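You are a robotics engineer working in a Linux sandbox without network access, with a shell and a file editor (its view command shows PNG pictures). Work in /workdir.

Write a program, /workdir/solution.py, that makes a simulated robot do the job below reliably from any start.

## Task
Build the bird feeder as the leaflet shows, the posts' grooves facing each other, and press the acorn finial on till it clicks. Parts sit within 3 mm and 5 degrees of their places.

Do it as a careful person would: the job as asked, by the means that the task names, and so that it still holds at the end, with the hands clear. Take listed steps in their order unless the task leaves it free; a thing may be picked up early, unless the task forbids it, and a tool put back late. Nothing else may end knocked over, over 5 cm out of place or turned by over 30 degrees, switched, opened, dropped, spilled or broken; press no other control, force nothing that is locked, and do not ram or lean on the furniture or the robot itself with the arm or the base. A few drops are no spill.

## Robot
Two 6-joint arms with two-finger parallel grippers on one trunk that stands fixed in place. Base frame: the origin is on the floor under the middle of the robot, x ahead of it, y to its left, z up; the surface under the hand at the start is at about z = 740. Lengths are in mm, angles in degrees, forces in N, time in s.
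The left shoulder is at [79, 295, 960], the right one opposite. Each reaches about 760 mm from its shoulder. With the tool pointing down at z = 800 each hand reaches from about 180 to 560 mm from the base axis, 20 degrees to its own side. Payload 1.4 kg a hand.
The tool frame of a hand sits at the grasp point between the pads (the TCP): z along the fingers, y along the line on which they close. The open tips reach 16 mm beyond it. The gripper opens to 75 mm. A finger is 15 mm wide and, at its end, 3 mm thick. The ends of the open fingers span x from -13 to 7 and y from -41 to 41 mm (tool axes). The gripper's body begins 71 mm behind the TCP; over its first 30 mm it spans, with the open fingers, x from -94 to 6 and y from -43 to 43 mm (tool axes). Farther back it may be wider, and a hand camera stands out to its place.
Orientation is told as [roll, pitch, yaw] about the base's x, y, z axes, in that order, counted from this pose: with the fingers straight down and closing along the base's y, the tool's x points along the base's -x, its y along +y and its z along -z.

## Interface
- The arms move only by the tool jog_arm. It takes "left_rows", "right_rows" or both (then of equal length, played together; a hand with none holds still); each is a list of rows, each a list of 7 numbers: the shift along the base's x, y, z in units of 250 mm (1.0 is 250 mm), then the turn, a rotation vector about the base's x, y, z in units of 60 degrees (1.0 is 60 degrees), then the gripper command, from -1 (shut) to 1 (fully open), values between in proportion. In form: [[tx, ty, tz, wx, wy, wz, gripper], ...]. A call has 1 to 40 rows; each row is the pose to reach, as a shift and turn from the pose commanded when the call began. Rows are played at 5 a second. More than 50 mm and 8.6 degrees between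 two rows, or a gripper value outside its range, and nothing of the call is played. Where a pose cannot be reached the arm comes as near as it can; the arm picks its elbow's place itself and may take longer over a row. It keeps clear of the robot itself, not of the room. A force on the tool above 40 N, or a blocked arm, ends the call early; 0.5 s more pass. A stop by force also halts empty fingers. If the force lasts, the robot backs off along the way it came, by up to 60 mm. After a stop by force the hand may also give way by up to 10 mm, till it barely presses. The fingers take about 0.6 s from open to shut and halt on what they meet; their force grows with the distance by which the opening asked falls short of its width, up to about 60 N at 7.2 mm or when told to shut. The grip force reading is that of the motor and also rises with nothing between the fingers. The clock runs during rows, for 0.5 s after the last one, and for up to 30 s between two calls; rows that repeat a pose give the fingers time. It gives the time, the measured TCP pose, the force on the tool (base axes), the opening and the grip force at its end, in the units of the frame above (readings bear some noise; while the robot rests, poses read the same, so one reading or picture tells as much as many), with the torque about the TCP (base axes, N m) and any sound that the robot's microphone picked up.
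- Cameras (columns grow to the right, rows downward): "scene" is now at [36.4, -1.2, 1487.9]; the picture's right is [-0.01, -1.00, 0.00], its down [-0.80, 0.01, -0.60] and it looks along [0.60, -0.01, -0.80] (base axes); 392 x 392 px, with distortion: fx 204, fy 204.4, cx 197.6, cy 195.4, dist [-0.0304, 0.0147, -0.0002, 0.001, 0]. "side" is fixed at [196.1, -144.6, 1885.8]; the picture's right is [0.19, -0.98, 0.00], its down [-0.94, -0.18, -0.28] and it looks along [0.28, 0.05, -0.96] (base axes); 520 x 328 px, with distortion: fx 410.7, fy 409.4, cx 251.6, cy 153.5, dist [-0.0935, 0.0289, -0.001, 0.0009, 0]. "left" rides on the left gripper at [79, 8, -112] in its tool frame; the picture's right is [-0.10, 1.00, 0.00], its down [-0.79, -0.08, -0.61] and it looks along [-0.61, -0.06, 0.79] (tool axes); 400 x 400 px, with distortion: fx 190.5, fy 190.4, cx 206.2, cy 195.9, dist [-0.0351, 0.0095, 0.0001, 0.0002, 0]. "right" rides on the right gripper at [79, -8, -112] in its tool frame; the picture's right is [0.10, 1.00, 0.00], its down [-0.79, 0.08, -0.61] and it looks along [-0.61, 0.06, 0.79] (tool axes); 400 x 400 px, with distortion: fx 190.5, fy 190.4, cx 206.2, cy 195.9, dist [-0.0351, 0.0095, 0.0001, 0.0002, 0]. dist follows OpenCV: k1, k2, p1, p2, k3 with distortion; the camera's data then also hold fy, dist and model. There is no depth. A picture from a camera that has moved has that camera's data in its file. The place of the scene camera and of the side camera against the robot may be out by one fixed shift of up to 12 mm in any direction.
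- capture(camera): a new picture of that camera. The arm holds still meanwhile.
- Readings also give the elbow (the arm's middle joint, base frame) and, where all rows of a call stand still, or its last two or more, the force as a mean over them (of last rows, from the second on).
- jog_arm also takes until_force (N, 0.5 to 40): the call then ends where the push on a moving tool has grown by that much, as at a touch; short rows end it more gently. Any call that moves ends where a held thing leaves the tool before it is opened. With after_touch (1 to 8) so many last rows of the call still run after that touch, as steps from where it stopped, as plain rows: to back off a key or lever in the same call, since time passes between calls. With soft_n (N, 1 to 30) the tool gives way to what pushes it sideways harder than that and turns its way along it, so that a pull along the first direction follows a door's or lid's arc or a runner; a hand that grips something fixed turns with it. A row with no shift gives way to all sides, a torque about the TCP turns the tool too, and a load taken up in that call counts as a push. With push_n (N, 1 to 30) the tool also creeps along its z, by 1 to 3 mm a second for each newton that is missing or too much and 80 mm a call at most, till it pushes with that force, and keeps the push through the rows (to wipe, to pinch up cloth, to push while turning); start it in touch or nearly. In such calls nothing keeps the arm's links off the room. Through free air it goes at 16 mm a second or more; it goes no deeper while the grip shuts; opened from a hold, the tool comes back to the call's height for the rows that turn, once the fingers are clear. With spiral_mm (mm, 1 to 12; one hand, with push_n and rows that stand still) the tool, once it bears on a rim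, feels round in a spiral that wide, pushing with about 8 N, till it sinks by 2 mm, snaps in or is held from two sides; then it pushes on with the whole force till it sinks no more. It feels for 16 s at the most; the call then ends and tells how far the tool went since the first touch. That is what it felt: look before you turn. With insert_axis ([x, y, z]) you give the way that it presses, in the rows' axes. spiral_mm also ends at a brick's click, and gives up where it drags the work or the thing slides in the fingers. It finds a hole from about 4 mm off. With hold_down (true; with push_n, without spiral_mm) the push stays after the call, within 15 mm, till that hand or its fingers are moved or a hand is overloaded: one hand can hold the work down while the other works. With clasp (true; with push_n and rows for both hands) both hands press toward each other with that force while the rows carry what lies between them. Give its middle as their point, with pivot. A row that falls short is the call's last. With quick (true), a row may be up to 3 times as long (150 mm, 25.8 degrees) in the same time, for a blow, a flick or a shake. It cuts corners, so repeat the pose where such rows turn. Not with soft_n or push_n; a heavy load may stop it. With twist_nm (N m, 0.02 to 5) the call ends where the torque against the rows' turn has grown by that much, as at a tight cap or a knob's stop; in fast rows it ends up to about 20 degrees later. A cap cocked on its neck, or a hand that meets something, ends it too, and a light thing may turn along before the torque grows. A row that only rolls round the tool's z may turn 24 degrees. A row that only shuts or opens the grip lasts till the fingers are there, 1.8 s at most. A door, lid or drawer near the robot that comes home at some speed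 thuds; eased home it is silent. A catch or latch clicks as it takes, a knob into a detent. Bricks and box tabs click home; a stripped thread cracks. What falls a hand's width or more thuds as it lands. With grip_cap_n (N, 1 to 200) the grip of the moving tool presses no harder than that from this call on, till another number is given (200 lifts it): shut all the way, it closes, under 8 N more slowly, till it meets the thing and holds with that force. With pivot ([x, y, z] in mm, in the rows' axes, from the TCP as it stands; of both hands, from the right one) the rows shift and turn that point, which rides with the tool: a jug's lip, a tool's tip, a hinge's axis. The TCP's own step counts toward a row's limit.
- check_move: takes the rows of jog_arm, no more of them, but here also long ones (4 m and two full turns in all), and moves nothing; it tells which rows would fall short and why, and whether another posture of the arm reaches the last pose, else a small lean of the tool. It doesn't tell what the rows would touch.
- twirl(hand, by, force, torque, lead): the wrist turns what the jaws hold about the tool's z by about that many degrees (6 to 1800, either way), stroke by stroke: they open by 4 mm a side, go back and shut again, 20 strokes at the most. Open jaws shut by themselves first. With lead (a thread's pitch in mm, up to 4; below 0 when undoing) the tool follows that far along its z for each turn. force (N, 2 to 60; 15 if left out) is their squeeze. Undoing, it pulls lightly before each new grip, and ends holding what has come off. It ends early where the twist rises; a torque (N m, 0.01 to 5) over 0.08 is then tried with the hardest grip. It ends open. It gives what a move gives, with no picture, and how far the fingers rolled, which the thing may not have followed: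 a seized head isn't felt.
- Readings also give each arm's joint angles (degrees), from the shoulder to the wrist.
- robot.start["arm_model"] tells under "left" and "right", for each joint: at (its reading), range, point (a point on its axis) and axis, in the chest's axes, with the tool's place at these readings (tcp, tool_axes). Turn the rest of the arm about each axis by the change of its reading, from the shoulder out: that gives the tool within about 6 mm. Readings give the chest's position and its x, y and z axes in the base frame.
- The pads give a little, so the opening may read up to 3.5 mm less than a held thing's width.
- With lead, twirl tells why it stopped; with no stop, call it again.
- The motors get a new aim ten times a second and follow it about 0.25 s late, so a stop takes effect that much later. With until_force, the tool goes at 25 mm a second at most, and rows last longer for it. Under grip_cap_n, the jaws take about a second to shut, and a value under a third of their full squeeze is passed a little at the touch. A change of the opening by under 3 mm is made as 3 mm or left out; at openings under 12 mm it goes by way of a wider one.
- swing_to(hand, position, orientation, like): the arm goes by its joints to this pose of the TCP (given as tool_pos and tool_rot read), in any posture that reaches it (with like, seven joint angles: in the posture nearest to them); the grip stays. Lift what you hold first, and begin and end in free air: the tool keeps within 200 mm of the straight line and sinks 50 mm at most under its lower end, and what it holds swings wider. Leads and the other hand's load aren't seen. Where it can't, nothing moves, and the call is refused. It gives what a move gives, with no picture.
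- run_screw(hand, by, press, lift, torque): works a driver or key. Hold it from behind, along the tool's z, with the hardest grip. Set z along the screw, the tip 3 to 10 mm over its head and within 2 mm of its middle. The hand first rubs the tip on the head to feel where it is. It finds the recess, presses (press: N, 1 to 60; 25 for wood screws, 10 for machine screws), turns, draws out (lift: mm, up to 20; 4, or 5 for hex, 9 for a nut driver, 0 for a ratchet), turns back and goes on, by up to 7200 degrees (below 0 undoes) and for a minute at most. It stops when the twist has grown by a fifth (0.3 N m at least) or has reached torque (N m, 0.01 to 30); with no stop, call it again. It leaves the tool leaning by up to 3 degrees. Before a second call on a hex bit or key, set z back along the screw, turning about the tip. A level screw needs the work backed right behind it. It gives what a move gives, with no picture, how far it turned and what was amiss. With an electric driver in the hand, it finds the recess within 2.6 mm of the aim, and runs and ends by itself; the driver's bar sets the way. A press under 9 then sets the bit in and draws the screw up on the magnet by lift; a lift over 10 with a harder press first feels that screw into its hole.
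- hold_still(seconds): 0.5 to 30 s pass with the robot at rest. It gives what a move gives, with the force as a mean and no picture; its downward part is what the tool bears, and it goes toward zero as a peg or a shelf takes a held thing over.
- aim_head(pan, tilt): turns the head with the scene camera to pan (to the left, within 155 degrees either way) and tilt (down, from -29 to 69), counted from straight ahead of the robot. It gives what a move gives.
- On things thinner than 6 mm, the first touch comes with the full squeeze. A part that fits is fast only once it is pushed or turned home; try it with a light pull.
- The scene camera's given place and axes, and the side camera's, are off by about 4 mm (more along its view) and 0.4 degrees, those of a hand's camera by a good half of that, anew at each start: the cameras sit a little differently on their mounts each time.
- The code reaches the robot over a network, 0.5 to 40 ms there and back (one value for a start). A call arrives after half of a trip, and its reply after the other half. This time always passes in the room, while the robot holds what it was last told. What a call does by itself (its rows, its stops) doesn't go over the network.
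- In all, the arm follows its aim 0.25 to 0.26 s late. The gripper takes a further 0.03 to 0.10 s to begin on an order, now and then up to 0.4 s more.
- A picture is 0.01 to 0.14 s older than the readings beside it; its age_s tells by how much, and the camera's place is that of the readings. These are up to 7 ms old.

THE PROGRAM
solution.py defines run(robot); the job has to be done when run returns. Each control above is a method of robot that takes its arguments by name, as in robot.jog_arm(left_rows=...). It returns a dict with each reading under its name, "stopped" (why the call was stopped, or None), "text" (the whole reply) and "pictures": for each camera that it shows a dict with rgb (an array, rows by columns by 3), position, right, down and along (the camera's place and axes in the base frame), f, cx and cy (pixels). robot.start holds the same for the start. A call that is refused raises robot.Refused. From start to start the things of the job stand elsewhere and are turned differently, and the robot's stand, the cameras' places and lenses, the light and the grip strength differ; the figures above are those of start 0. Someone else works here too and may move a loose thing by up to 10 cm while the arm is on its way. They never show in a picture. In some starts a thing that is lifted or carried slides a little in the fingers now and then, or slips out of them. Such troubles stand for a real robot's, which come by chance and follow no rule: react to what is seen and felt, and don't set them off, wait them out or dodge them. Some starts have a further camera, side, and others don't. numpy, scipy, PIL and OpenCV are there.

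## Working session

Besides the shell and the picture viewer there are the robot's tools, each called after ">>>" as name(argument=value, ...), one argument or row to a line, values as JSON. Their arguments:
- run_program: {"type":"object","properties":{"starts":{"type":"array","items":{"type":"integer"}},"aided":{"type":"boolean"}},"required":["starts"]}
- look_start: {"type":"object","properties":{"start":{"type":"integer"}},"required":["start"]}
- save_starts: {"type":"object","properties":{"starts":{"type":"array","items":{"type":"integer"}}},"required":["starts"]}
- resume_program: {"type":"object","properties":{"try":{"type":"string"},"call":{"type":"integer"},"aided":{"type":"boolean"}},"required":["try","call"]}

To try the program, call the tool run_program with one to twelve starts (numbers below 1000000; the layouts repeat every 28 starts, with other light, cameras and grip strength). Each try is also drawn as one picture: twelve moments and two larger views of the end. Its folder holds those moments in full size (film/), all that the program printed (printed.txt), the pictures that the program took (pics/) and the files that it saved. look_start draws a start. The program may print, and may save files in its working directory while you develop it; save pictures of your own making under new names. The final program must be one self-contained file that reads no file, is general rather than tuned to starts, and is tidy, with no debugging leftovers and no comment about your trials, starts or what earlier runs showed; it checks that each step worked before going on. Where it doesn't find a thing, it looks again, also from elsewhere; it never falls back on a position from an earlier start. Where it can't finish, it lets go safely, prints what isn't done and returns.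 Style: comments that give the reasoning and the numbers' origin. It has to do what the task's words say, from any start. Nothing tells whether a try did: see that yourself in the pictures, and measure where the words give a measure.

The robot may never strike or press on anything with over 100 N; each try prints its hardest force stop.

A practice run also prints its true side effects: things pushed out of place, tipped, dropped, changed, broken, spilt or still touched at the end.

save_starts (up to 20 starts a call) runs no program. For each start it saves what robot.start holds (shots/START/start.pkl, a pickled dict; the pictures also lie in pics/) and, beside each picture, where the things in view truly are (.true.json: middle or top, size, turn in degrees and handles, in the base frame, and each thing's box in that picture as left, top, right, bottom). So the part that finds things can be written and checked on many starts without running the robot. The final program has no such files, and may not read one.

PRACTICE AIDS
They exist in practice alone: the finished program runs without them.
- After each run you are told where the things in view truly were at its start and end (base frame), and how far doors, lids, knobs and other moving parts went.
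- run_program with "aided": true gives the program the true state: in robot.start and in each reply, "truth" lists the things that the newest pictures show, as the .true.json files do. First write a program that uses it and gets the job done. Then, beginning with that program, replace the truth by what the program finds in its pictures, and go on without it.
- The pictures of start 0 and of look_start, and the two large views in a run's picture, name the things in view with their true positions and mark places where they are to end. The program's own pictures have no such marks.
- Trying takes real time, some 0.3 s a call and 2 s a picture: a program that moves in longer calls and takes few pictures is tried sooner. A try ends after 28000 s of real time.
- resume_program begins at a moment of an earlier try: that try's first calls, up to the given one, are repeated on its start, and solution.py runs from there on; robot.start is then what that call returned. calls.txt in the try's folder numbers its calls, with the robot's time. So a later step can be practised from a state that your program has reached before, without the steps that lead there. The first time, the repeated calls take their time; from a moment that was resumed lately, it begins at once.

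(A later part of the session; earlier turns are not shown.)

```bash
cd /workdir && cat src/20_shapes* && cat dbg.py
```

```text
# ---------------------------------------------------------------------------
# Shapes. Each is a union of convex solids (for sight lines and clearances)
# with the edges that a camera sees of it. The origin is the middle of the
# underside. The sizes are the kit's own, measured in close-up pictures.
# ---------------------------------------------------------------------------

MOST_FACES = 14


def square(half, z, half_y=None, at=(0, 0)):
    return np.array([(at[0] + half * i, at[1] + (half_y or half) * j, z) for i, j in CORNERS], float)


def circle(radius, z, count, at=(0, 0)):
    angles = np.arange(count) * 2 * math.pi / count
    return np.stack([at[0] + radius * np.cos(angles), at[1] + radius * np.sin(angles), np.full(count, z)], 1)


class Shape:
    def __init__(self, colour):
        self.colour = colour
        self.lines = np.zeros((0, 2, 3))
        self.lathes = []
        self.planes = np.zeros((0, MOST_FACES, 4))
        self.hulls, self.colours = [], []

    def solid(self, points, colour=None):
        faces = np.unique(ConvexHull(points).equations.round(4), axis=0)
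        # Past a sharp edge the faces alone would make distances seem too short; the bounding box mends that.
        box = np.vstack([np.eye(3), -np.eye(3)])
        faces = np.vstack([faces, np.column_stack([box, -(points @ box.T).max(0)])])[:MOST_FACES]
        padded = np.tile([0.0, 0.0, 0.0, -1e4], (1, MOST_FACES, 1))
        padded[0, :len(faces)] = faces
        self.planes = np.concatenate([self.planes, padded])
        self.hulls.append(np.array(points, float))
        self.colours.append(colour or self.colour)
        self.corners = np.concatenate(self.hulls)
        self.centre = (self.corners.min(0) + self.corners.max(0)) / 2
        self.radius = np.linalg.norm(self.corners - self.centre, axis=1).max()
        return self

    def box(self, half, low, high, half_y=None, at=(0, 0)):
        return self.solid(np.vstack([square(half, low, half_y, at), square(half, high, half_y, at)]))

    def fence(self, inner, outer, low, high):
        """Four bars round a square opening."""
        middle, half = (inner + outer) / 2, (outer - inner) / 2
        for sign in (1, -1):
            self.box(half, low, high, outer, (sign * middle, 0)).box(outer, low, high, half, (0, sign * middle))
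        return self.wires(square(outer, low), square(outer, high)).wires(square(inner, low), square(inner, high))

    def loop(self, points):
        self.lines = np.concatenate([self.lines, np.stack([np.roll(points, 1, 0), points], 1)])
        return self

    def wires(self, lower, upper):
        self.lines = np.concatenate([self.lines, np.stack([lower, upper], 1)])
        self.loop(lower).loop(upper)
        self.lines = self.lines[np.sort(np.unique(self.lines, axis=0, return_index=True)[1])]
        return self

    def prism(self, lower, upper, colour=None):
        return self.wires(lower, upper).solid(np.vstack([lower, upper]), colour)

    def lathe(self, profile, creases=(), colour=None):
        """A turned body from (radius, height) pairs; creases are the pairs that show as a line."""
        self.lathes.append((np.array([(0, profile[0][1]), *profile, (0, profile[-1][1])], float), creases))
        for lower, upper in zip(profile, profile[1:]):
            self.solid(np.vstack([circle(*lower, 12), circle(*upper, 12)]), colour)
        return self

    def edges(self, eye):
        """End points of the lines, with the outlines that turned bodies show to this eye."""
        found = [self.lines]
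        away, bearing = math.hypot(eye[0], eye[1]) + 1e-6, math.atan2(eye[1], eye[0])
        count = 20
        between = (np.arange(count) + 0.5) * 2 * math.pi / count
        for profile, creases in self.lathes:
            outward, upward = np.diff(profile[:, 1]), -np.diff(profile[:, 0])
            above = upward * (eye[2] - profile[:-1, 1])
            for k in np.flatnonzero(outward):
                cosine = (profile[k, 0] - above[k] / outward[k]) / away
                if abs(cosine) < 1:
                    found.append([[(r * math.cos(a), r * math.sin(a), z) for r, z in profile[k:k + 2]]
                                  for a in (bearing + math.acos(cosine), bearing - math.acos(cosine))])
            facing = outward[:, None] * (away * np.cos(between - bearing) - profile[:-1, :1]) + above[:, None] > 0
            for k in range(1, len(profile) - 1):
                ring = circle(profile[k, 0] / math.cos(math.pi / count) ** 0.67, profile[k, 1], count)
                shown = (facing[k - 1] != facing[k]) | (facing[k] & (k - 1 in creases))
                found.append(np.stack([ring, np.roll(ring, -1, 0)], 1)[shown])
        return np.concatenate(found)

    def heights(self, points):
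        """Height of each point over each face of each solid."""
        flat = self.planes.reshape(-1, 4)
        return (points @ flat[:, :3].T + flat[:, 3]).reshape(len(points), -1, MOST_FACES)

    def entries(self, eye, points, swell=0.0):
        """Share of the way from the eye to each point at which it enters each solid (inf: never)."""
        start, end = self.heights(eye[None]) - swell, self.heights(points) - swell
        with np.errstate(divide="ignore", invalid="ignore"):
            crossing = start / (start - end)
        enter = np.where(start > 0, np.where(end > 0, 2.0, crossing), 0.0).max(2)
        leave = np.where((start <= 0) & (end > 0), crossing, 1.0).min(2)
        return np.where(enter < leave, enter, np.inf)

    def skin(self):
        """Points along the solids' edges, the closer together the smaller the shape."""
        points, spacing = [self.corners], 4 + self.radius / 12
        for hull in self.hulls:
            lower, upper = np.split(hull, 2)
            for a, b in ((lower, upper), (lower, np.roll(lower, 1, 0)), (upper, np.roll(upper, 1, 0))):
                count = int(np.linalg.norm(a - b, axis=1).max() / spacing) + 1
                points += [a + (b - a) * k / count for k in range(1, count)]
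        points = np.concatenate(points)
        return points[np.unique((points / (spacing / 3)).round(), axis=0, return_index=True)[1]]


TABLE = 740.0           # height of the table, from the task
FLOOR = 24.0            # top of the base's floor
SOCKET = 50.0           # the sockets lie this far from the base's middle, both ways
TENON = 16.0            # length of a post's tenon
POST_BODY = 100.0       # from the tenon's shoulder to the pin's foot
FRAME_THICK = 12.0
ROOF_PLUG = 8.0         # the part of the roof that sinks into the frame
ROOF_BLOCK = (47.0, 66.0)
ROOF_PIN_TOP = 94.0
CUPOLA_HIGH = 18.0
PANEL_HALF, PANEL_HIGH = 42.3, 98.0
RACK_SLOTS = (-90.0, -30.0, 30.0, 90.0)
PANELS = ("wall", "wall", "pane", "pane")
TOPS = {"base": FLOOR, "frame": FRAME_THICK, "post rack": 26.0, "panel rack": 28.0}   # the things with a flat top
SIDES = [turn("z", 90 * k) @ shift(0, SOCKET, FLOOR) for k in range(4)]


def make_shapes():
    base = Shape("oak").box(90, 0, FLOOR).fence(82, 90, 0, 32).loop(square(82, FLOOR))
    base.lathe([(5, FLOOR), (5, 34.5), (3.7, 36)], creases=(0,))
    for i, j in CORNERS:
        base.loop(square(7.4, FLOOR, at=(i * SOCKET, j * SOCKET)))

    # The grooves are on the post's +x and +y faces.
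    top = TENON + POST_BODY
    section = [(12, 12), (2.6, 12), (2.6, 7), (-2.6, 7), (-2.6, 12), (-12, 12), (-12, -12), (12, -12),
               (12, -2.6), (7, -2.6), (7, 2.6), (12, 2.6)]
    post = Shape("cedar").box(12, TENON, top).wires(*(np.array([(x, y, z) for x, y in section]) for z in (TENON, top)))
    post.prism(square(7, 0), square(7, TENON)).lathe([(4, top), (4, 125.5), (2.8, 127)])

    frame = Shape("cedar").fence(38, 63, 0, FRAME_THICK)
    for i, j in CORNERS:
        frame.loop(circle(4.8, FRAME_THICK, 12, (i * SOCKET, j * SOCKET)))

    low, high = ROOF_BLOCK
    roof = Shape("green").prism(square(80, ROOF_PLUG), square(80, 14)).prism(square(80, 14), square(19, low))
    roof.prism(square(19, low), square(19, high), "pale").box(37, 0, ROOF_PLUG)
    roof.lathe([(4, high), (4, 92.5), (2.8, ROOF_PIN_TOP)], creases=(0,), colour="cedar")

    slab = square(PANEL_HALF, 0, 2), square(PANEL_HALF, PANEL_HIGH, 2)
    return {
        "base": base, "post": post, "frame": frame, "roof": roof,
        "wall": Shape("pale").prism(*slab),
        "pane": Shape("glass").prism(*slab),
        "cone": Shape("pale").lathe([(24, 0), (24, 14), (4, 36)], creases=(0, 1)),
        "cupola": Shape("green").lathe([(28, 0), (28, 9), (6, CUPOLA_HIGH)], creases=(0, 1))
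                                .loop(circle(4.4, CUPOLA_HIGH, 12)),
        "acorn": Shape("red").lathe([(11, 0), (11, 10), (8.4, 13), (12, 20), (11.3, 26), (2, 36)], creases=(0,)),
        # The whole, as it will stand, with 12 mm to spare.
        "feeder": Shape("cedar").box(75, 0, 120).box(92, 120, 160).box(55, 160, 230),
        "post rack": Shape("pale").prism(square(120, 0, 30), square(120, TOPS["post rack"], 30)),
        "panel rack": Shape("pale").prism(square(120, 0, 55), square(120, TOPS["panel rack"], 55)),
        "leaflet": Shape("paper").prism(square(96, 0, 210), square(1, 265, 210, (38, 0))),
    }


SHAPES = make_shapes()


def make_finger(sign):
    """One finger in the tool's axes with its pad at y = 0, as the other hand's camera shows it."""
    # Per height z: the rear edge's x, and the thickness at the front and at the rear.
    cuts = ((16, -5, 3, 3), (0, -21, 7, 11), (-22, -44, 13, 22), (-55, -90, 22, 46))
    rings = [np.array([(7, 0, z), (7, sign * front, z), (x, sign * rear, z), (x, 0, z)], float)
             for z, x, front, rear in cuts]
    finger = Shape("dark")
    for lower, upper in zip(rings, rings[1:]):
        finger.solid(np.vstack([lower, upper]))
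    return finger


FINGERS = {sign: make_finger(sign) for sign in (1, -1)}
GRIPPER_BODY = Shape("dark").box(52, -88, -50, 52, (-44, 0)).box(29, -170, -88, 29, (-44, 0))
# A 22 mm cube, pitched like its view and 8 mm to one side, on a boom; with 2 mm to spare.
HAND_CAMERA = Shape("dark").box(45, -130, -110, 10, (29, 0)).solid(
    carry(shift(85, 0, -120) @ turn("y", -38), np.vstack([square(13, -13, 22), square(13, 13, 22)])))


class Cluster:
    """Posed shapes and balls, merged for quick clearance checks."""

    def __init__(self, members, balls=()):
        hulls = [carry(pose, hull) for shape, pose in members for hull in shape.hulls]
        self.planes = np.concatenate([shape.planes @ inverse(pose) for shape, pose in members])
        self.low, self.high = np.array([hull.min(0) for hull in hulls]), np.array([hull.max(0) for hull in hulls])
        self.skin = np.concatenate([carry(pose, shape.skin) for shape, pose in members])
        self.balls = np.reshape(balls, (-1, 4))

    def distance(self, points, limit, radii=0.0):
        """Least distance of the points (or balls) from the solids; limit if it is more than that."""
        radii = np.broadcast_to(radii, len(points))
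        reach = (limit + radii)[:, None]
        inside = np.flatnonzero(((points + reach > self.low.min(0)) & (points - reach < self.high.max(0))).all(1))
        if not len(inside):
            return limit
        upper, lower = (points + reach)[inside], (points - reach)[inside]
        solids = np.flatnonzero(((upper.max(0) > self.low) & (lower.min(0) < self.high)).all(1))
        i, j = np.nonzero(((upper[:, None] > self.low[solids]) & (lower[:, None] < self.high[solids])).all(2))
        if not len(i):
            return limit
        planes, i = self.planes[solids[j]], inside[i]
        heights = np.einsum("nfk,nk->nf", planes[..., :3], points[i]) + planes[..., 3]
        return min(limit, (heights.max(1) - radii[i]).min())

    def gap(self, other, pose, limit):
        """Clearance from another cluster that stands at this pose in this one's frame."""
        back = inverse(pose)
        gap = min(self.distance(carry(pose, other.skin), limit), other.distance(carry(back, self.skin), limit))
        return other.distance(carry(back, self.balls[:, :3]), gap, self.balls[:, 3]) if len(self.balls) else gap




# ===== practice harness (never in the final program) =====
import pickle, time, sys, traceback
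np.set_printoptions(precision=1, suppress=True, linewidth=200)
LOG = []
class Tap:
    def __init__(s, robot):
        s.robot, s.start, s.Refused, s.calls, s.t, s.npic, s.last = robot, robot.start, robot.Refused, 0, 0.0, 0, robot.start
    def __getattr__(s, name):
        if name.startswith('__') or name == 'robot': raise AttributeError(name)
        def call(**k):
            r = getattr(s.robot, name)(**k); s.calls += 1; s.npic += name == 'capture'
            if 't' in r: s.t = r['t']; s.last = r
            LOG.append((name, k, r))
            notes = [x for x in r['text'].split('\n') if any(w in x.lower() for w in ('sound', 'click', 'thud', 'reach', 'slid', 'left the', 'heard', 'spiral'))]
            if r.get('stopped') or notes: say('   !!', r.get('stopped'), notes)
            return r
        return call
    def __getstate__(s): return {}
TAP = None
OUT = open('log.txt', 'w')
def say(*a): print('%4d %6.1f' % (TAP.calls, TAP.t), *a, file=OUT, flush=True)
def safe(f, *a, **k):
    try: f(*a, **k)
    except Exception as e: say('HOOK Error', repr(e))
def wrap(cls, name, before=None, after=None):
    f = getattr(cls, name)
    def g(*a, **k):
        if before: safe(before, *a, **k)
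        r = f(*a, **k)
        if after: safe(after, r, *a, **k)
        return r
    setattr(cls, name, g)
CTX = {}
def rel():
    if 'seat' not in CTX: return ''
    arm, part, grip, seat = CTX['seat']
    d = difference(inverse(seat.pose) @ part.pose, np.eye(4))
    return 'rel %s %s F %s gap %.1f' % (d[:3], d[3:], np.array(TAP.last[arm.name + '_ft_force']), arm.gap)
wrap(Arm, 'line', after=lambda r, arm, pose, *a, **k: say('  line', arm.name[0], 'miss', arm.miss(pose, (0, 0, 0))[:3], rel(), '' if r else 'STOPPED'))
wrap(Arm, 'travel', after=lambda r, arm, goal: say(' travel', arm.name[0], arm.pose[:3, 3], 'q', arm.read, 'err', goal - arm.read))
wrap(Arm, 'set_opening', after=lambda r, arm, o, **k: say('  grip', o, 'gap', arm.gap, rel()))
SHOTS = []; MOVES = []
def _shot(view, sc):
    pts = []
    for t in sc.things:
        if t.found and sc.size_in(view, t) > 9:
            o = Outline(view.picture, view.camera.pose, [(t.shape, t.pose)], *sc.blockers(view.camera, [t]), spacing=4)
            if o.length: pts.append((o.pixels.astype(np.float32), t in view.seen))
    return pts
def _study(r, sc, view, *a, **k):
    say('  pic %d' % view.n, ' '.join('%s:%d/%.2f/%.0f' % (t.kind[:5], s.length, s.edge_share, s.surprise) for t, s in view.seen.items() if s.length > 150 or t.parent is not None and isinstance(t.parent, Node) and not isinstance(t.parent, Thing)), rel())
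    SHOTS[view.n][2] = _shot(view, sc)
    for arm in sc.arms:
        if view.camera is arm.camera: MOVES.append(dict(n=view.n, side=arm.side, motors=arm.chain.motors, read=arm.read, camera=arm.camera.pose, slop=arm.tool.local, mount=arm.camera.local, load=arm.load and arm.load.kind, seen={t.kind: s.length for t, s in view.seen.items()}, doubt=arm.camera.doubt(sc.base, arm.pose), base=sc.base.pose))
wrap(Scene, 'study', after=_study)
def _look(view, sc, arm=None):
    view.n = len(SHOTS); SHOTS.append([TAP.calls, list(LOG[-1][2]['pictures'].items())[0], []])
wrap(Scene, 'look', after=_look)
LAST = []
wrap(Scene, 'sight', after=lambda r, *a, **k: LAST.append(r))
def _confirm(r, sc, view, thing, *a, **k):
    s = view.seen.get(thing) or LAST[-1]; LAST.clear()
    d = ''
    if 'seat' in CTX and thing is CTX['seat'][1]: d = 'doubt %s' % thing.doubt(CTX['seat'][3].parent, shift(*thing.pose[:3, 3])).round(1).tolist()
    say('  confirm', thing.kind, r, '%d/%.2f/%.2f/%.0f' % (s.length, s.edge_share, s.colour_share, s.surprise) if s else '', rel() if d else '', d)
    SHOTS[view.n][2] = _shot(view, sc)
wrap(Scene, 'confirm', after=_confirm)
wrap(Node, 'loosen', before=lambda n, sp, fr=None: sys._getframe(2).f_code.co_name == 'confirm' and say('  SHIFTED', n.kind))
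wrap(Scene, 'find', after=lambda r, sc, view, t, *a, **k: (say('  find', t.kind, r, t.middle, '%.0f' % heading(t.pose)), SHOTS[view.n].__setitem__(2, _shot(view, sc))))
wrap(Worker, 'pick', before=lambda w, arm, part, grip, *a, **k: say('PICK', part.kind, arm.name, 'tilt %.0f' % angle_between(grip.pose[:3, 2], -UP), part.middle))
wrap(Worker, 'seat', before=lambda w, arm, seat: (CTX.__setitem__('seat', (arm, arm.load, arm.grip, seat)), say('SEAT', arm.load.kind, seat.pose[:3, 3])), after=lambda *a, **k: (say('SEATED', rel()), CTX.clear()))
wrap(Fitting, 'stroke', after=lambda r, f, legs, corner=(0, 0): say('  stroke', r, 'corner', carry(inverse(f.seat.pose) @ f.part.pose, (*corner, 0)) - (*corner, f.seat.depth), rel()))
wrap(Fitting, 'enter', after=lambda r, f, aside: say(' ENTER', f.part.kind, r, aside))
wrap(Fitting, 'lower', after=lambda r, f: say(' LOWER', f.part.kind, r))
wrap(Worker, 'second_look', before=lambda *a: say(' SECOND LOOK'))
wrap(Worker, 'relocate', before=lambda w, t: say('RELOCATE', t.kind))
_print = print
def print(*a, **k):
    if a and isinstance(a[0], str) and a[0] == 'Trying again, as':
        say('TROUBLE', a[1]); CTX.clear(); pickle.dump((TAP.calls, JOB[0]), open('tr_%d.pkl' % TAP.calls, 'wb')); a = (TAP.calls, a[1])
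    _print(*a, **k)
JOB = []
wrap(Job, 'persist', before=lambda w, *a: JOB.__setitem__(slice(None), [w]))
wrap(Worker, 'drag', before=lambda w, arm, t, g, s: say('DRAG', arm.name, t.pose[:3, 3], '%.0f' % heading(t.pose), '->', s.pose[:3, 3], '%.0f' % heading(s.pose)), after=lambda r, w, arm, t, g, s: say('DRAGGED', t.pose[:3, 3], '%.0f' % heading(t.pose)))
wrap(Worker, 'press', before=lambda w, p: say('PRESS'), after=lambda r, w, p: say('PRESSED', w.scene.clicked))
wrap(Fitting, 'sweep', before=lambda *a: say('  sweep'))
wrap(Worker, 'survey', after=lambda r, w: say('TINTS', [(p.kind, len(p.tints), round(float(np.median(p.tints or 9)), 2), p.middle[:2].round()) for p in w.scene.panels]))
wrap(Fitting, 'touch', before=lambda *a: say('  touch'))
wrap(Job, 'fit_next', after=lambda r, w: checkpoint(w, '%02d' % sum(t.fitted for t in w.scene.things)))
wrap(Worker, 'survey', after=lambda r, w: checkpoint(w, '00'))
import types
_m = types.ModuleType('solmod'); sys.modules['solmod'] = _m
for _k, _v in list(globals().items()):
    if isinstance(_v, type) and _v.__module__ == __name__: _v.__module__ = 'solmod'; setattr(_m, _k, _v)
def checkpoint(obj, name):
    pickle.dump((TAP.calls, obj), open('ck_%s.pkl' % name, 'wb')); say('CHECKPOINT', name)
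    open('ck_%s.key' % name, 'w').write(_key(TAP.last))
def _key(r): return str([list(np.round(r[k], 0)) for k in ('left_tool_pos', 'right_tool_pos', 'left_tool_rot', 'right_tool_rot')])
def job_for(robot):
    import glob
    if robot.start['t'] < 1: return Job(robot)
    def far(f): return np.abs(np.array(eval(open(f).read(), {'np': np})) - np.array(eval(_key(robot.start), {'np': np}))).sum()
    f = min(sorted(glob.glob('/workdir/runs/*/ck_*.key'))[::-1], key=far); print('resumed', f, far(f))
    w = restore(f[:-3] + 'pkl'); w.scene.take(robot.start); return w
def restore(path):
    calls, w = pickle.load(open(path, 'rb')); TAP.calls = calls
    w.robot = w.scene.robot = TAP
    for a in w.scene.arms: a.robot = TAP
    w.scene.__dict__.setdefault('least_gap', ROOMY)
    if not hasattr(w.scene, 'table_top'):
        P = Picture(pickle.load(open(path.rsplit('/', 1)[0] + '/shots.pkl', 'rb'))[0][1][1])
        w.scene.note_table(View(P, types.SimpleNamespace(pose=P.reported)))
    return w
wrap(Worker, 'recover', before=lambda w, t: say('RECOVER', t.kind, t.missed))
wrap(Worker, 'sits_in', after=lambda r, w, t, s: say('RECOVER sits', t.kind, r, s.pose[:3, 3]))
wrap(Worker, 'verify', after=lambda r, w, arm, t: t.seat and t.seat.depth and say('  misfit %.2f' % misfit(t), 'RECOVER' * int(misfit(t) > 0.8)))
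real_run = run
def run(robot):
    global TAP
    TAP = Tap(robot); t0 = time.time(); c0 = time.process_time()
    try: practice(TAP)
    except Exception: traceback.print_exc(file=OUT); print(traceback.format_exc()[-400:])
    finally:
        print('calls', TAP.calls, 'pics', TAP.npic, 'sim %.0f real %.0f cpu %.0f' % (TAP.t, time.time() - t0, time.process_time() - c0)); OUT.flush()
        pickle.dump(MOVES, open('moves.pkl', 'wb'))
        pickle.dump(SHOTS, open('shots.pkl', 'wb'))
        pickle.dump([(n, k, {a: b for a, b in r.items() if a != 'pictures'}) for n, k, r in LOG], open('calls.pkl', 'wb'))
```

```bash
cd /workdir && ls runs | tail -8 && cat prog_drop.py && d=$(ls -d runs/036*153* | head -1); grep -nE "RECOVER|find|RELOC|TROUBLE|DROP|confirm acorn" $d/log.txt | sed -E 's/ +/ /g' | cut -c1-150 | tail -60
```

```text
035_start164
035_start165
035_start166
035_start167
036_start141
036_start150
036_start153
036_start164
wrap(Worker, 'lies_on', after=lambda r, w, t, s: say('RECOVER lies_on', t.kind, s.kind, r, t.middle, 'tilt %.0f' % angle_between(t.pose[:3, 2], UP)))
class Done(Exception): pass
def drop(job, part, support, at):
    lying = LYING.get(part.kind, np.eye(4))
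    seats = [Seat(None, support.pose @ shift(*at, TOPS[support.kind] + 10) @ turn('z', yaw) @ lying, 0.0) for yaw in range(0, 360, 30)]
    def step():
        cost, arm, grip, seat = (lambda p: p.carry(p.origin, seats))(Planner(job.scene, part))
        if arm is None: print('no carry for', part.kind, support.kind); return None
        job.pick(arm, part, grip)
        arm.travel(arm.solve(shift(z=HOVER) @ seat.pose @ inverse(part.local)))
        return arm
    arm = job.persist(step)
    if arm is None: return
    arm.set_opening(arm.grip.opening); arm.opening = 0
    part.haunts = []
    print(TAP.calls, 'dropped', part.kind, 'on', support.kind, part.middle.round())
    job.persist(job.recover, part)
    print(TAP.calls, '   found', part.middle.round(), 'on', getattr(part.parent, 'kind', None), 'tilt %.0f' % angle_between(part.pose[:3, 2], UP))
def practice(robot):
    job = Job(robot); sc = job.scene
    job.persist(job.survey)
    rng = np.random.default_rng(int(abs(robot.start['left_tool_pos'][0]) * 10))
    try:
        for part, support in ((sc.cone, sc.base), (sc.cone, sc.base), (sc.cone, sc.base), (sc.acorn, sc.base), (sc.acorn, sc.panel_rack), (sc.cupola, sc.base), (sc.cupola, sc.frame)):
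            a = rng.uniform(0, 6.28); r = rng.uniform(40, 85) if support is sc.base else 50
            drop(job, part, support, (r * np.cos(a), r * np.sin(a)) if support is not sc.panel_rack else (-110, 25))
            if part is not sc.cone: print(TAP.calls, '   aside', job.persist(job.set_aside, part))
        job.fit_next(); print(TAP.calls, 'cone fitted')
    except Trouble as t: print('FAILED', t)
    job.withdraw()
721: 455 1544.9 find cupola False [377.4 91.8 813.4] -154
722: 455 1544.9 find cupola False [377.4 91.8 813.4] -154
726: 458 1555.9 find cupola False [377.4 91.8 813.4] -154
727: 458 1555.9 find cupola False [377.4 91.8 813.4] -154
731: 461 1566.6 find cupola False [377.4 91.8 813.4] -154
732: 461 1566.6 find cupola False [377.4 91.8 813.4] -154
736: 464 1576.7 find cupola False [377.4 91.8 813.4] -154
737: 464 1576.7 find cupola False [377.4 91.8 813.4] -154
740: 466 1581.2 find cupola False [377.4 91.8 813.4] -154
741: 466 1581.2 find cupola False [377.4 91.8 813.4] -154
745: 469 1595.2 find cupola False [377.4 91.8 813.4] -154
746: 469 1595.2 find cupola False [377.4 91.8 813.4] -154
750: 472 1608.4 find cupola False [377.4 91.8 813.4] -154
751: 472 1608.4 find cupola False [377.4 91.8 813.4] -154
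755: 476 1620.5 find cupola False [377.4 91.8 813.4] -154
756: 476 1620.5 find cupola False [377.4 91.8 813.4] -154
757: 476 1620.5 TROUBLE the cupola is not to be found
758: 476 1620.5 RECOVER cupola 0
762: 479 1632.0 find cupola False [377.4 91.8 813.4] -154
766: 482 1646.3 find cupola False [377.4 91.8 813.4] -154
770: 486 1663.8 find cupola False [377.4 91.8 813.4] -154
771: 486 1663.8 RECOVER lies_on cupola base False [377.4 91.8 813.4] tilt 0
772: 486 1663.8 RELOCATE cupola
775: 489 1673.8 find cupola False [377.4 91.8 813.4] -154
776: 489 1673.8 find cupola False [377.4 91.8 813.4] -154
779: 491 1679.2 find cupola False [377.4 91.8 813.4] -154
780: 491 1679.2 find cupola False [377.4 91.8 813.4] -154
784: 494 1692.6 find cupola False [377.4 91.8 813.4] -154
785: 494 1692.6 find cupola False [377.4 91.8 813.4] -154
789: 497 1705.2 find cupola False [377.4 91.8 813.4] -154
790: 497 1705.2 find cupola False [377.4 91.8 813.4] -154
794: 500 1716.7 find cupola False [377.4 91.8 813.4] -154
795: 500 1716.7 find cupola False [377.4 91.8 813.4] -154
799: 503 1729.0 find cupola False [377.4 91.8 813.4] -154
800: 503 1729.0 find cupola False [377.4 91.8 813.4] -154
804: 506 1739.8 find cupola False [377.4 91.8 813.4] -154
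805: 506 1739.8 find cupola False [377.4 91.8 813.4] -154
808: 508 1743.2 find cupola False [377.4 91.8 813.4] -154
809: 508 1743.2 find cupola False [377.4 91.8 813.4] -154
813: 512 1756.0 find cupola False [377.4 91.8 813.4] -154
814: 512 1756.0 find cupola False [377.4 91.8 813.4] -154
818: 515 1766.8 find cupola False [377.4 91.8 813.4] -154
819: 515 1766.8 find cupola False [377.4 91.8 813.4] -154
823: 518 1776.7 find cupola False [377.4 91.8 813.4] -154
824: 518 1776.7 find cupola False [377.4 91.8 813.4] -154
827: 520 1781.2 find cupola False [377.4 91.8 813.4] -154
828: 520 1781.2 find cupola False [377.4 91.8 813.4] -154
832: 523 1795.2 find cupola False [377.4 91.8 813.4] -154
833: 523 1795.2 find cupola False [377.4 91.8 813.4] -154
837: 526 1808.3 find cupola False [377.4 91.8 813.4] -154
838: 526 1808.3 find cupola False [377.4 91.8 813.4] -154
842: 530 1820.2 find cupola False [377.4 91.8 813.4] -154
843: 530 1820.2 find cupola False [377.4 91.8 813.4] -154
844: 530 1820.2 TROUBLE the cupola is not to be found
845: 530 1820.2 RECOVER cupola 0
850: 536 1836.0 find cupola True [377. 92.8 783.5] -1
855: 540 1852.3 RECOVER lies_on cupola base True [376.3 93.3 792.3] tilt 35
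912: 583 1943.9 RECOVER cupola 0
917: 588 1954.2 find cupola True [ 291.7 -282.9 755.8] 0
922: 593 1968.9 RECOVER lies_on cupola frame True [ 291.6 -282.8 756.4] tilt 14
```

```bash
cd /workdir && cat src/30_picture*
```

```text
# ---------------------------------------------------------------------------
# Pictures: colours, and the fit of a shape's edges to the edges seen.
# ---------------------------------------------------------------------------

# The materials' colours, sampled from pictures, as (log red/green, log blue/green) from neutral grey.
# Shade and blur move a colour toward grey, so each is a ray: its usual value, the weakest and
# strongest share of that, and the angle by which it may stray.
COLOURS = {
    "table": ((-0.13, 0.16), 0.4, 2.5, 40),
    "green": ((-0.21, -0.23), 0.35, 2.0, 32),
    "pale": ((0.135, -0.27), 0.3, 1.6, 17),
    "oak": ((0.26, -0.48), 0.55, 2.0, 12),
    "cedar": ((0.45, -0.37), 0.35, 2.0, 13),
    "red": ((0.72, -0.19), 0.35, 2.5, 20),
}
PAINTS = [*COLOURS, "glass", "paper"]
GAMMA = 2.0  # of the cameras' brightness values
STEP = 0.25  # px between the points at which a line across an edge is read


def soft(x):
    return np.clip(0.5 + x, 0, 1)


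class Picture:
    def __init__(self, shot, grey=None):
        self.reported = shift(*shot["position"])
        u, _, vt = np.linalg.svd(np.array([shot["right"], shot["down"], shot["along"]]).T)
        self.reported[:3, :3] = u @ vt
        self.focal = np.array([shot["f"], shot.get("fy", shot["f"])])
        self.centre = np.array([shot["cx"], shot["cy"]])
        self.distortion = np.array(shot.get("dist", np.zeros(5)), float)
        rgb = np.asarray(shot["rgb"], np.float32)[..., :3]
        self.size = np.array(rgb.shape[1::-1])
        # Blur spreads light, not its gamma-coded value: only in linear light is an edge where it seems.
        self.light = (rgb / 255) ** GAMMA
        smooth = cv2.GaussianBlur(rgb, (0, 0), 0.7) + 4
        self.bright = smooth.mean(2)
        chroma = np.log(smooth[..., ::2] / smooth[..., 1:2])
        # The blue table is the white balance; a picture with little of it keeps the camera's last one.
        blue = (chroma[..., 1] - chroma[..., 0] > 0.14) & (chroma[..., 1] > 0.03) & (self.bright > 45)
        if blue.mean() > (0.01 if grey is None else 0.2):
            grey = np.median(chroma[blue], 0) - COLOURS["table"][0]
        self.grey = grey
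        self.chroma = (chroma - (0 if grey is None else grey)).astype(np.float32)
        self.matches = {}

    def match(self, colour):
        """How well each pixel fits the colour, from 0 to 1."""
        if colour not in self.matches:
            red, blue = self.chroma[..., 0], self.chroma[..., 1]
            if colour == "glass":    # a pane takes red out of whatever lies behind it
                fit = soft((0.09 - red) / 0.08) * (1 - self.match("table"))
            elif colour == "paper":
                fit = soft((0.13 - np.hypot(red - 0.015, blue + 0.04)) / 0.05) * soft((self.bright - 110) / 30)
            else:
                (u, v), weakest, strongest, stray = COLOURS[colour]
                along, across = (red * u + blue * v) / (u * u + v * v), (red * v - blue * u) / (u * u + v * v)
                fit = (soft((along - weakest) / 0.25) * soft((strongest - along) / 0.4)
                       * soft((stray - np.abs(np.arctan2(across, along)) / RAD) / (0.6 * stray)))
            self.matches[colour] = fit.astype(np.float32)
        return self.matches[colour]

    def project(self, points):
        """Pixels of points that are given in the camera's frame."""
        depth = np.maximum(points[..., 2], 1.0)
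        x, y = points[..., 0] / depth, points[..., 1] / depth
        k1, k2, p1, p2, k3 = self.distortion
        r = np.minimum(x * x + y * y, 3.0)
        gain = 1 + r * (k1 + r * (k2 + r * k3))
        return np.stack([x * gain + 2 * p1 * x * y + p2 * (r + 2 * x * x),
                         y * gain + 2 * p2 * x * y + p1 * (r + 2 * y * y)], -1) * self.focal + self.centre

    def rays(self, pixels):
        plain = (np.asarray(pixels, float).reshape(-1, 1, 2) - self.centre) / self.focal
        flat = cv2.undistortPoints(plain, np.eye(3), self.distortion).reshape(-1, 2)
        return np.column_stack([flat, np.ones(len(flat))])

    def contains(self, pixels, border=3):
        return ((pixels > border) & (pixels < self.size - 1 - border)).all(-1)

    @staticmethod
    def read(image, pixels, method=cv2.INTER_LINEAR):
        return cv2.remap(image, pixels.astype(np.float32), None, method, borderMode=cv2.BORDER_REPLICATE)


def unhidden(eye, points, bodies, balls=None):
    """Which points the eye sees past the bodies, given as (shape, pose, swell), and past the balls."""
    seen = np.ones(len(points), bool)
    ways = points - eye
    lengths = np.maximum((ways * ways).sum(1), 1e-9)

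    def passes(centre, radius):
        nearest = np.clip(ways @ (centre - eye) / lengths, 0, 1)[:, None] * ways + eye
        return seen & (((nearest - centre) ** 2).sum(1) < radius ** 2)

    for shape, pose, swell in bodies:
        near = np.flatnonzero(passes(carry(pose, shape.centre), shape.radius + max(swell, 0)))
        if len(near):
            back = inverse(pose)
            seen[near] = np.isinf(shape.entries(carry(back, eye), carry(back, points[near]), swell).min(1))
    for ball in () if balls is None else balls:
        seen &= ~passes(ball[:3], ball[3])
    return seen


class Outline:
    """Points on the visible edges of some rigidly joined shapes, as one picture should show them."""

    def __init__(self, picture, camera, members, others, balls=None, spacing=3.0):
        self.picture, self.camera = picture, camera
        eye, to_camera = camera[:3, 3], inverse(camera)
        # A shape's own edges lie on its skin, so it hides only what is a little under that.
        bodies = [(shape, pose, -0.35) for shape, pose in members] + others
        columns = []
        for shape, pose in members:
            ends = carry(pose, shape.edges(carry(inverse(pose), eye)))
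            ends = ends[carry(to_camera, ends)[..., 2].min(1) > 15]
            pixels = picture.project(carry(to_camera, ends))
            length = np.linalg.norm(pixels[:, 1] - pixels[:, 0], axis=1)
            count = np.clip(np.round(length / spacing), 1, 40).astype(int) * (length > 0.3)
            edge = np.repeat(np.arange(len(ends)), count)
            share = (np.arange(len(edge)) - np.repeat(np.cumsum(count) - count, count) + 0.5) / count[edge]
            way = ends[edge, 1] - ends[edge, 0]
            points = ends[edge, 0] + way * share[:, None]
            keep = picture.contains(picture.project(carry(to_camera, points))) & (points[:, 2] > TABLE - 2)
            keep[keep] = unhidden(eye, points[keep], bodies, balls)
            points, way, edge = points[keep], way[keep], edge[keep]
            if not len(points):
                continue
            pixels = picture.project(carry(to_camera, points))
            along = picture.project(carry(to_camera, points + way * 0.01)) - pixels
            normal = along[:, ::-1] * (-1, 1) / np.linalg.norm(along, axis=1)[:, None]
            # Which colour of this shape, if any, lies just to either side of the edge.
            sides = []
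            for sign in (-1, 1):
                far = carry(inverse(pose) @ camera, picture.rays(pixels + sign * 0.6 * normal) * 3000)
                entries = shape.entries(carry(inverse(pose), eye), far)
                sides.append(np.where(np.isinf(entries.min(1)), "", np.array(shape.colours)[entries.argmin(1)]))
            stands_for = np.minimum(length[edge] / count[edge], 6.0)
            columns.append((points, pixels, normal, np.stack(sides, 1), stands_for, np.bincount(edge)[edge]))
        self.length = 0.0
        if columns:
            self.points, self.pixels, self.normal, self.sides, self.span, self.fellows = (
                np.concatenate(column) for column in zip(*columns))
            self.length = self.span.sum()
            local = carry(to_camera, self.points)
            self.scale = picture.focal[0] / local[:, 2]
            slant = -(self.normal * local[:, :2]).sum(1) / local[:, 2]
            self.pull = np.column_stack([self.normal, slant]) * self.scale[:, None] @ camera[:3, :3].T

    def slopes(self, pivot):
        """Pixels that each edge point moves across its edge per mm and degree of a nudge about pivot."""
        return np.hstack([self.pull, np.cross(self.points - pivot, self.pull) * RAD])

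    def scan(self, reach, step):
        """Across each edge point: offsets, edge strength, and the own colour's fit on either side."""
        gap = max(1, round(1.0 / step))
        count = int(reach / step) + 2 * gap
        offsets = np.arange(-count, count + 1) * step
        across = self.pixels[:, None] + self.normal[:, None] * offsets[None, :, None]
        along = (self.normal[:, ::-1] * (1, -1))[:, None] * np.minimum(self.span / 3, 1.2)[:, None, None]
        light = sum(Picture.read(self.picture.light, across + k * along, cv2.INTER_CUBIC) for k in (-1, 0, 1)) / 3
        change = np.linalg.norm(light[:, 3 * gap:-gap] - light[:, gap:-3 * gap], axis=2)
        level = np.linalg.norm(light[:, 3 * gap:-gap] + light[:, gap:-3 * gap], axis=2) / 2
        own = np.where(self.sides[:, 0] != "", self.sides[:, 0], self.sides[:, 1])
        fits = np.zeros((2,) + change.shape, np.float32)
        for side, window in enumerate((slice(0, -4 * gap), slice(4 * gap, None))):
            wanted = np.where(self.sides[:, side] != "", self.sides[:, side], own)
            for colour in set(wanted) - {""}:
                rows = wanted == colour
                fits[side, rows] = Picture.read(self.picture.match(colour), across[rows][:, window])
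        inside = (self.sides != "").T[:, :, None]
        contrast = change / (level + 0.03)
        return offsets[2 * gap:-2 * gap], change, contrast, (fits * inside).max(0), (fits * ~inside).max(0)

    def likeness(self, reach):
        """Table of how much each offset looks like this edge, for searching."""
        offsets, _, contrast, inner, outer = self.scan(reach, 1.0)
        rim = (self.sides == "").any(1)[:, None]
        edge = np.minimum(contrast / 0.45, 1) * (0.25 + 0.75 * inner)
        table = 0.6 * edge + 0.5 * rim * (inner - outer) + 0.15 * inner
        return offsets, (table * self.span[:, None]).astype(np.float32)

    def nearest_edges(self, reach):
        """Offset of the best edge near each point, its error in px (inf: none), and the colour's fit."""
        offsets, change, contrast, inner, _ = self.scan(reach.max() + 0.5, STEP)
        peak = np.zeros(change.shape, bool)
        peak[:, 1:-1] = (change[:, 1:-1] > change[:, :-2]) & (change[:, 1:-1] >= change[:, 2:])
        worth = peak * np.minimum(contrast, 0.7) * (0.3 + 0.7 * inner) * np.exp(-1.2 * (offsets / reach[:, None]) ** 2)
        worth[np.abs(offsets) > reach[:, None] + 0.3] = 0
        rows, best = np.arange(len(change)), np.clip(worth.argmax(1), 1, len(offsets) - 2)
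        before, at, after = (change[rows, best + k] for k in (-1, 0, 1))
        offset = offsets[best] + STEP * np.clip((before - after) / (2 * (before - 2 * at + after) - 1e-9), -1, 1)
        strength = contrast[rows, best]
        error = np.where((worth[rows, best] > 0) & (strength > 0.1), np.hypot(0.18, 0.07 / (strength + 1e-3)), np.inf)
        return offset, error, inner[:, len(offsets) // 2]


class Sighting:
    """Result of fitting shapes to a picture: a nudge about pivot, and what the edges say about it."""

    def __init__(self, picture, camera, members, others, balls, pivot, spread, rng):
        self.step, self.length = np.zeros(6), 0.0
        self.edge_share = self.colour_share = self.score = self.surprise = 0.0
        self.information, self.evidence = np.zeros((6, 6)), np.zeros(6)
        self.slopes = None   # of the nudge, per state of the filter

        def outline(spacing):
            moved = nudge(self.step, pivot)
            return Outline(picture, camera, [(shape, moved @ pose) for shape, pose in members], others, balls, spacing)

        values, vectors = np.linalg.eigh(spread)
        root = vectors * np.sqrt(np.maximum(values, 1e-10))
        prior = np.linalg.inv(root @ root.T)
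        seen = outline(3.0)
        self.expected = seen.length
        if seen.length < 15:
            return
        doubt = np.linalg.norm(seen.slopes(pivot) @ root, axis=1)
        if np.percentile(doubt, 80) > 0.9:
            white, width = np.zeros(6), np.eye(6) * 1.2
            for reach in (3 * doubt.max() + 2, doubt.max() + 3):
                white, width = self.search(seen, pivot + self.step[:3], root, white, width, min(reach, 45), rng)
                self.step = root @ white
                seen = outline(3.0)
                if seen.length < 15:
                    return
        for widest in (2.5, 1.8, 1.2):
            reach = np.clip(2.5 * np.linalg.norm(seen.slopes(pivot) @ root, axis=1) + 0.8, 1.2, widest)
            offset, error, colour = seen.nearest_edges(reach)
            slopes = seen.slopes(pivot + self.step[:3])
            # Points of one edge share a bias (bevel, shade) of about 0.15 px and 0.1 mm: it must not average out.
            weight = 1 / (error ** 2 * 3 / seen.span + seen.fellows * (0.15 ** 2 + (0.1 * seen.scale) ** 2))
            change = np.zeros(6)
            for _ in range(6):
                trust = weight / (1 + ((offset - slopes @ change) / (0.45 * widest)) ** 2) ** 2
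                self.information = slopes.T * trust @ slopes
                self.evidence = slopes.T @ (trust * (offset + slopes @ self.step))
                change = np.linalg.solve(self.information + prior, self.evidence) - self.step
            self.step = self.step + change
            hit = np.isfinite(error) & (np.abs(offset - slopes @ change) < 0.7)
            self.length = seen.length
            # Lines within the outline may well be too faint or too close together to show.
            self.edge_share = np.average(hit, weights=seen.span * np.where(hit | (seen.sides == "").any(1), 1, 0.4))
            self.colour_share = np.average(colour, weights=seen.span)
            self.score = (seen.span * (hit * (0.5 + 0.5 * colour) - 0.35)).sum()
            if widest > 1.2:
                seen = outline(3.0)
                if seen.length < 15:
                    break
        self.surprise = float(self.step @ prior @ self.step)

    def edged(self, share):
        """Whether this share of the edges is there; a surprise of 45 is past all chance for six unknowns."""
        return self.length > 25 and self.edge_share > share and self.surprise < 45

    @property
    def good(self):
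        return self.edged(0.55) and self.colour_share > 0.4

    def search(self, seen, pivot, root, white, width, reach, rng):
        """Cross-entropy search in the prior's whitened coordinates, on the tabled likeness."""
        offsets, table = seen.likeness(reach)
        rows = np.arange(0, len(table), len(table) // 300 + 1)
        slopes, start = seen.slopes(pivot)[rows] @ root, white
        for _ in range(4):
            tries = white + rng.standard_normal((700, 6)) @ width.T
            columns = np.clip(np.rint((tries - start) @ slopes.T - offsets[0]), 0, len(offsets) - 1).astype(int)
            score = table[rows, columns].sum(1) / seen.span[rows].sum() - 0.005 * (tries ** 2).sum(1)
            best = tries[np.argsort(-score)[:24]]
            white = best[:8].mean(0)
            width = np.linalg.cholesky(np.cov(best.T) + 1e-3 * np.eye(6))
        return white, width * 1.5


def silhouette(picture, camera, members, zoom, border):
    """The members painted far to near, as a colour number per pixel (0: none), and the patch's corner."""
    local = np.concatenate([carry(inverse(camera) @ pose, shape.corners) for shape, pose in members])
    if local[:, 2].min() < 30:
        return None, None
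    pixels = (picture.project(local) + 0.5) * zoom - 0.5
    corner = np.floor(pixels.min(0)).astype(int) - border
    patch = np.zeros(np.ceil(pixels.max(0)).astype(int)[::-1] - corner[::-1] + border + 1, np.uint8)
    fine = ((pixels - corner) * 16).round().astype(np.int32)
    counts = np.array([len(hull) for shape, _ in members for hull in shape.hulls])
    starts, colours = np.cumsum(counts) - counts, [colour for shape, _ in members for colour in shape.colours]
    for k in np.argsort(-np.linalg.norm(np.add.reduceat(local, starts), axis=1) / counts):
        outline = cv2.convexHull(fine[starts[k]:starts[k] + counts[k]])
        cv2.fillConvexPoly(patch, outline, PAINTS.index(colours[k]) + 1, shift=4)
    return patch, corner


class Search:
    """Finds where the members' colours are, by sliding their silhouette over a picture.

    Pixels that have the ground's colour, or that other things have taken, count as outside.
    """

    BORDER = 120

    def __init__(self, picture, camera, members, pitch, ground, taken):
        self.picture, self.camera, self.members, self.pitch = picture, camera, members, pitch
        centres = [carry(pose, shape.centre) for shape, pose in members]
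        self.middle = np.mean(centres, 0)
        self.radius = max(math.dist(centre, self.middle) + shape.radius for centre, (shape, _) in zip(centres, members))
        self.colours = {colour for shape, _ in members for colour in shape.colours}
        self.main = picture.match(members[0][0].colour) * (1 - taken)
        self.layers = {colour: picture.match(colour) * (1 - 0.8 * taken) for colour in self.colours}
        self.layers["outside"] = (1 - self.main + np.max([picture.match("table"), picture.match(ground), taken], 0)) / 2
        self.zoomed = {}

    def slide(self, name, zoom, mask, low, high):
        if (name, zoom) not in self.zoomed:
            layer = cv2.resize(self.layers[name], None, fx=zoom, fy=zoom,
                               interpolation=cv2.INTER_AREA if zoom < 1 else cv2.INTER_LINEAR)
            self.zoomed[name, zoom] = np.pad(layer, self.BORDER, constant_values=0.3)
        window = self.zoomed[name, zoom][low[1]:high[1], low[0]:high[0]]
        return cv2.matchTemplate(window, mask.astype(np.float32), cv2.TM_CCORR)

    def near(self, pose):
        """The best level shift of this pose within the pitch, as (score, pose)."""
        point = carry(pose, self.middle)
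        local = carry(inverse(self.camera), point)
        pixel = self.picture.project(local)
        if local[2] < 60 or not self.picture.contains(pixel, 0):
            return 0.0, pose
        scale = self.picture.focal[0] / local[2]
        (column, row), wide = pixel.astype(int), int((0.75 * self.pitch + self.radius / 2) * scale) + 2
        around = self.main[max(row - wide, 0):row + wide, max(column - wide, 0):column + wide]
        if around.sum() < 0.05 * (self.radius * scale) ** 2:
            return 0.0, pose
        zoom = 2.0 ** min(1, math.floor(math.log2(34 / (self.radius * scale))))
        reach = int(0.75 * self.pitch * scale * zoom) + 2
        patch, corner = silhouette(self.picture, self.camera, [(s, pose @ p) for s, p in self.members], zoom, 4)
        if patch is None:
            return 0.0, pose
        low, high = corner + self.BORDER - reach, corner + self.BORDER + reach + patch.shape[::-1]
        if low.min() < 0 or (high > self.picture.size * zoom + 2 * self.BORDER - 1).any():
            return 0.0, pose
        inside = (patch > 0).astype(np.uint8)
        ring = cv2.dilate(inside, np.ones((7, 7), np.uint8)) - inside
        fits = sum(self.slide(colour, zoom, patch == PAINTS.index(colour) + 1, low, high) for colour in self.colours)
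        _, score, _, at = cv2.minMaxLoc(fits / inside.sum() * self.slide("outside", zoom, ring, low, high) / ring.sum())
        ray = self.camera[:3, :3] @ self.picture.rays(pixel + (np.array(at) - reach) / zoom)[0]
        move = self.camera[:3, 3] + ray * (point[2] - self.camera[2, 3]) / min(ray[2], -1e-3) - point
        return score * (np.linalg.norm(move) < 2 * self.pitch), shift(*move) @ pose

    def ranked(self, places, attitudes):
        """All places in a few attitudes, then the best places in all of them; best first."""
        few = [attitudes[int(len(attitudes) * share)] for share in (0, 0.27, 0.62)][:len(attitudes)]
        rough = {place: max(self.near(shift(*place) @ way)[0] for way in few) for place in places}
        found = [self.near(shift(*place) @ way) for place in sorted(rough, key=rough.get)[-7:] for way in attitudes]
        return sorted(found, key=lambda pair: -pair[0])
```

```bash
cd /workdir && d=runs/036_start153; cat $d/printed.txt | head -40; grep -nE "acorn" $d/log.txt | grep -vE "pic " | sed -E 's/ +/ /g' | cut -c1-140 | head -50
```

```text
24 dropped cone on base [449.  -2. 817.]
33    found [449.  -3. 782.] on base tilt 0
46 dropped cone on base [463.  -2. 815.]
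54    found [462.  -1. 782.] on base tilt 0
68 dropped cone on base [345.  74. 815.]
75    found [354.  73. 787.] on base tilt 13
88 dropped acorn on base [504.  45. 810.]
96    found [449.   6. 776.] on base tilt 85
96    aside True
129 dropped acorn on panel rack [389. 394. 814.]
153    found [391. 400. 751.] on None tilt 88
153    aside False
162 dropped cupola on base [377.  92. 813.]
213 the cupola is not to be found
265 the cupola is not to be found
317 the cupola is not to be found
369 the cupola is not to be found
422 the cupola is not to be found
476 the cupola is not to be found
530 the cupola is not to be found
540    found [376.  93. 792.] on base tilt 35
540    aside True
583 dropped cupola on frame [ 279. -318.  802.]
593    found [ 292. -283.  756.] on frame tilt 14
593    aside True
655 cone fitted
calls 658 pics 193 sim 2094 real 1177 cpu 136
11: 3 8.0 find acorn True [236. 129.4 751.5] 87
112: 75 178.7 PICK acorn left tilt 103 [235.8 127.6 751.5]
116: 78 189.9 confirm acorn True 106/0.64/0.75/1 
119: 80 195.7 confirm acorn True 119/0.58/0.77/1 
122: 82 197.5 confirm acorn True 137/0.64/0.77/0 
128: 88 217.2 RECOVER acorn 0
133: 92 223.5 find acorn True [449.3 8.5 774.1] 162
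137: 96 239.6 confirm acorn True 156/0.98/0.85/8 
138: 96 239.6 RECOVER lies_on acorn base True [448.8 6. 776.3] tilt 85
139: 96 239.6 PICK acorn right tilt 98 [448.8 6. 776.3]
143: 98 256.0 confirm acorn True 148/0.97/0.91/10 
147: 100 257.8 confirm acorn True 174/0.90/0.92/2 
151: 103 262.6 SEAT acorn [ 324.4 -109. 750.9]
154: 105 269.0 confirm acorn True 170/0.99/0.90/3 rel [ 0.2 0.6 24.9] [ 0.4 -0.7 0. ] F [ 0.1 -0.7 2.3] gap 21.4 doubt [1.0, 0.9, 0.3, 0.5, 
158: 108 274.5 LOWER acorn True
162: 111 277.7 confirm acorn True 163/0.97/0.83/19 rel [-1. 2.4 -7.9] [0.7 2.6 0. ] F [ 0.7 0.7 -0.5] gap 42.4 doubt [1.0, 0.9, 0.5, 3.6, 2.
164: 111 277.7 PICK acorn left tilt 83 [ 334.2 -105.9 751.1]
168: 115 290.6 confirm acorn True 107/0.93/1.00/2 
171: 118 297.9 confirm acorn True 147/0.87/0.86/2 
174: 120 299.8 confirm acorn True 168/0.89/0.79/2 
183: 129 324.6 RECOVER acorn 0
188: 133 330.9 find acorn False [389.1 394.4 813.9] -90
192: 136 342.4 find acorn False [389.1 394.4 813.9] -90
196: 139 357.6 find acorn True [391.1 395.8 779.9] -90
197: 139 357.6 RECOVER lies_on acorn panel rack False [391.1 395.8 779.9] tilt 86
200: 141 360.5 find acorn False [389.1 394.4 813.9] -90
204: 144 373.5 find acorn False [389.1 394.4 813.9] -90
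208: 147 384.1 find acorn False [389.1 394.4 813.9] -90
209: 147 384.1 RECOVER lies_on acorn post rack False [389.1 394.4 813.9] tilt 88
210: 147 384.1 RELOCATE acorn
213: 149 387.9 find acorn False [389.1 394.4 813.9] -90
214: 149 387.9 find acorn False [389.1 394.4 813.9] -90
217: 151 391.3 find acorn True [410.6 395.8 751.5] 129
220: 153 395.4 find acorn True [391.3 399.8 751.5] 132
```

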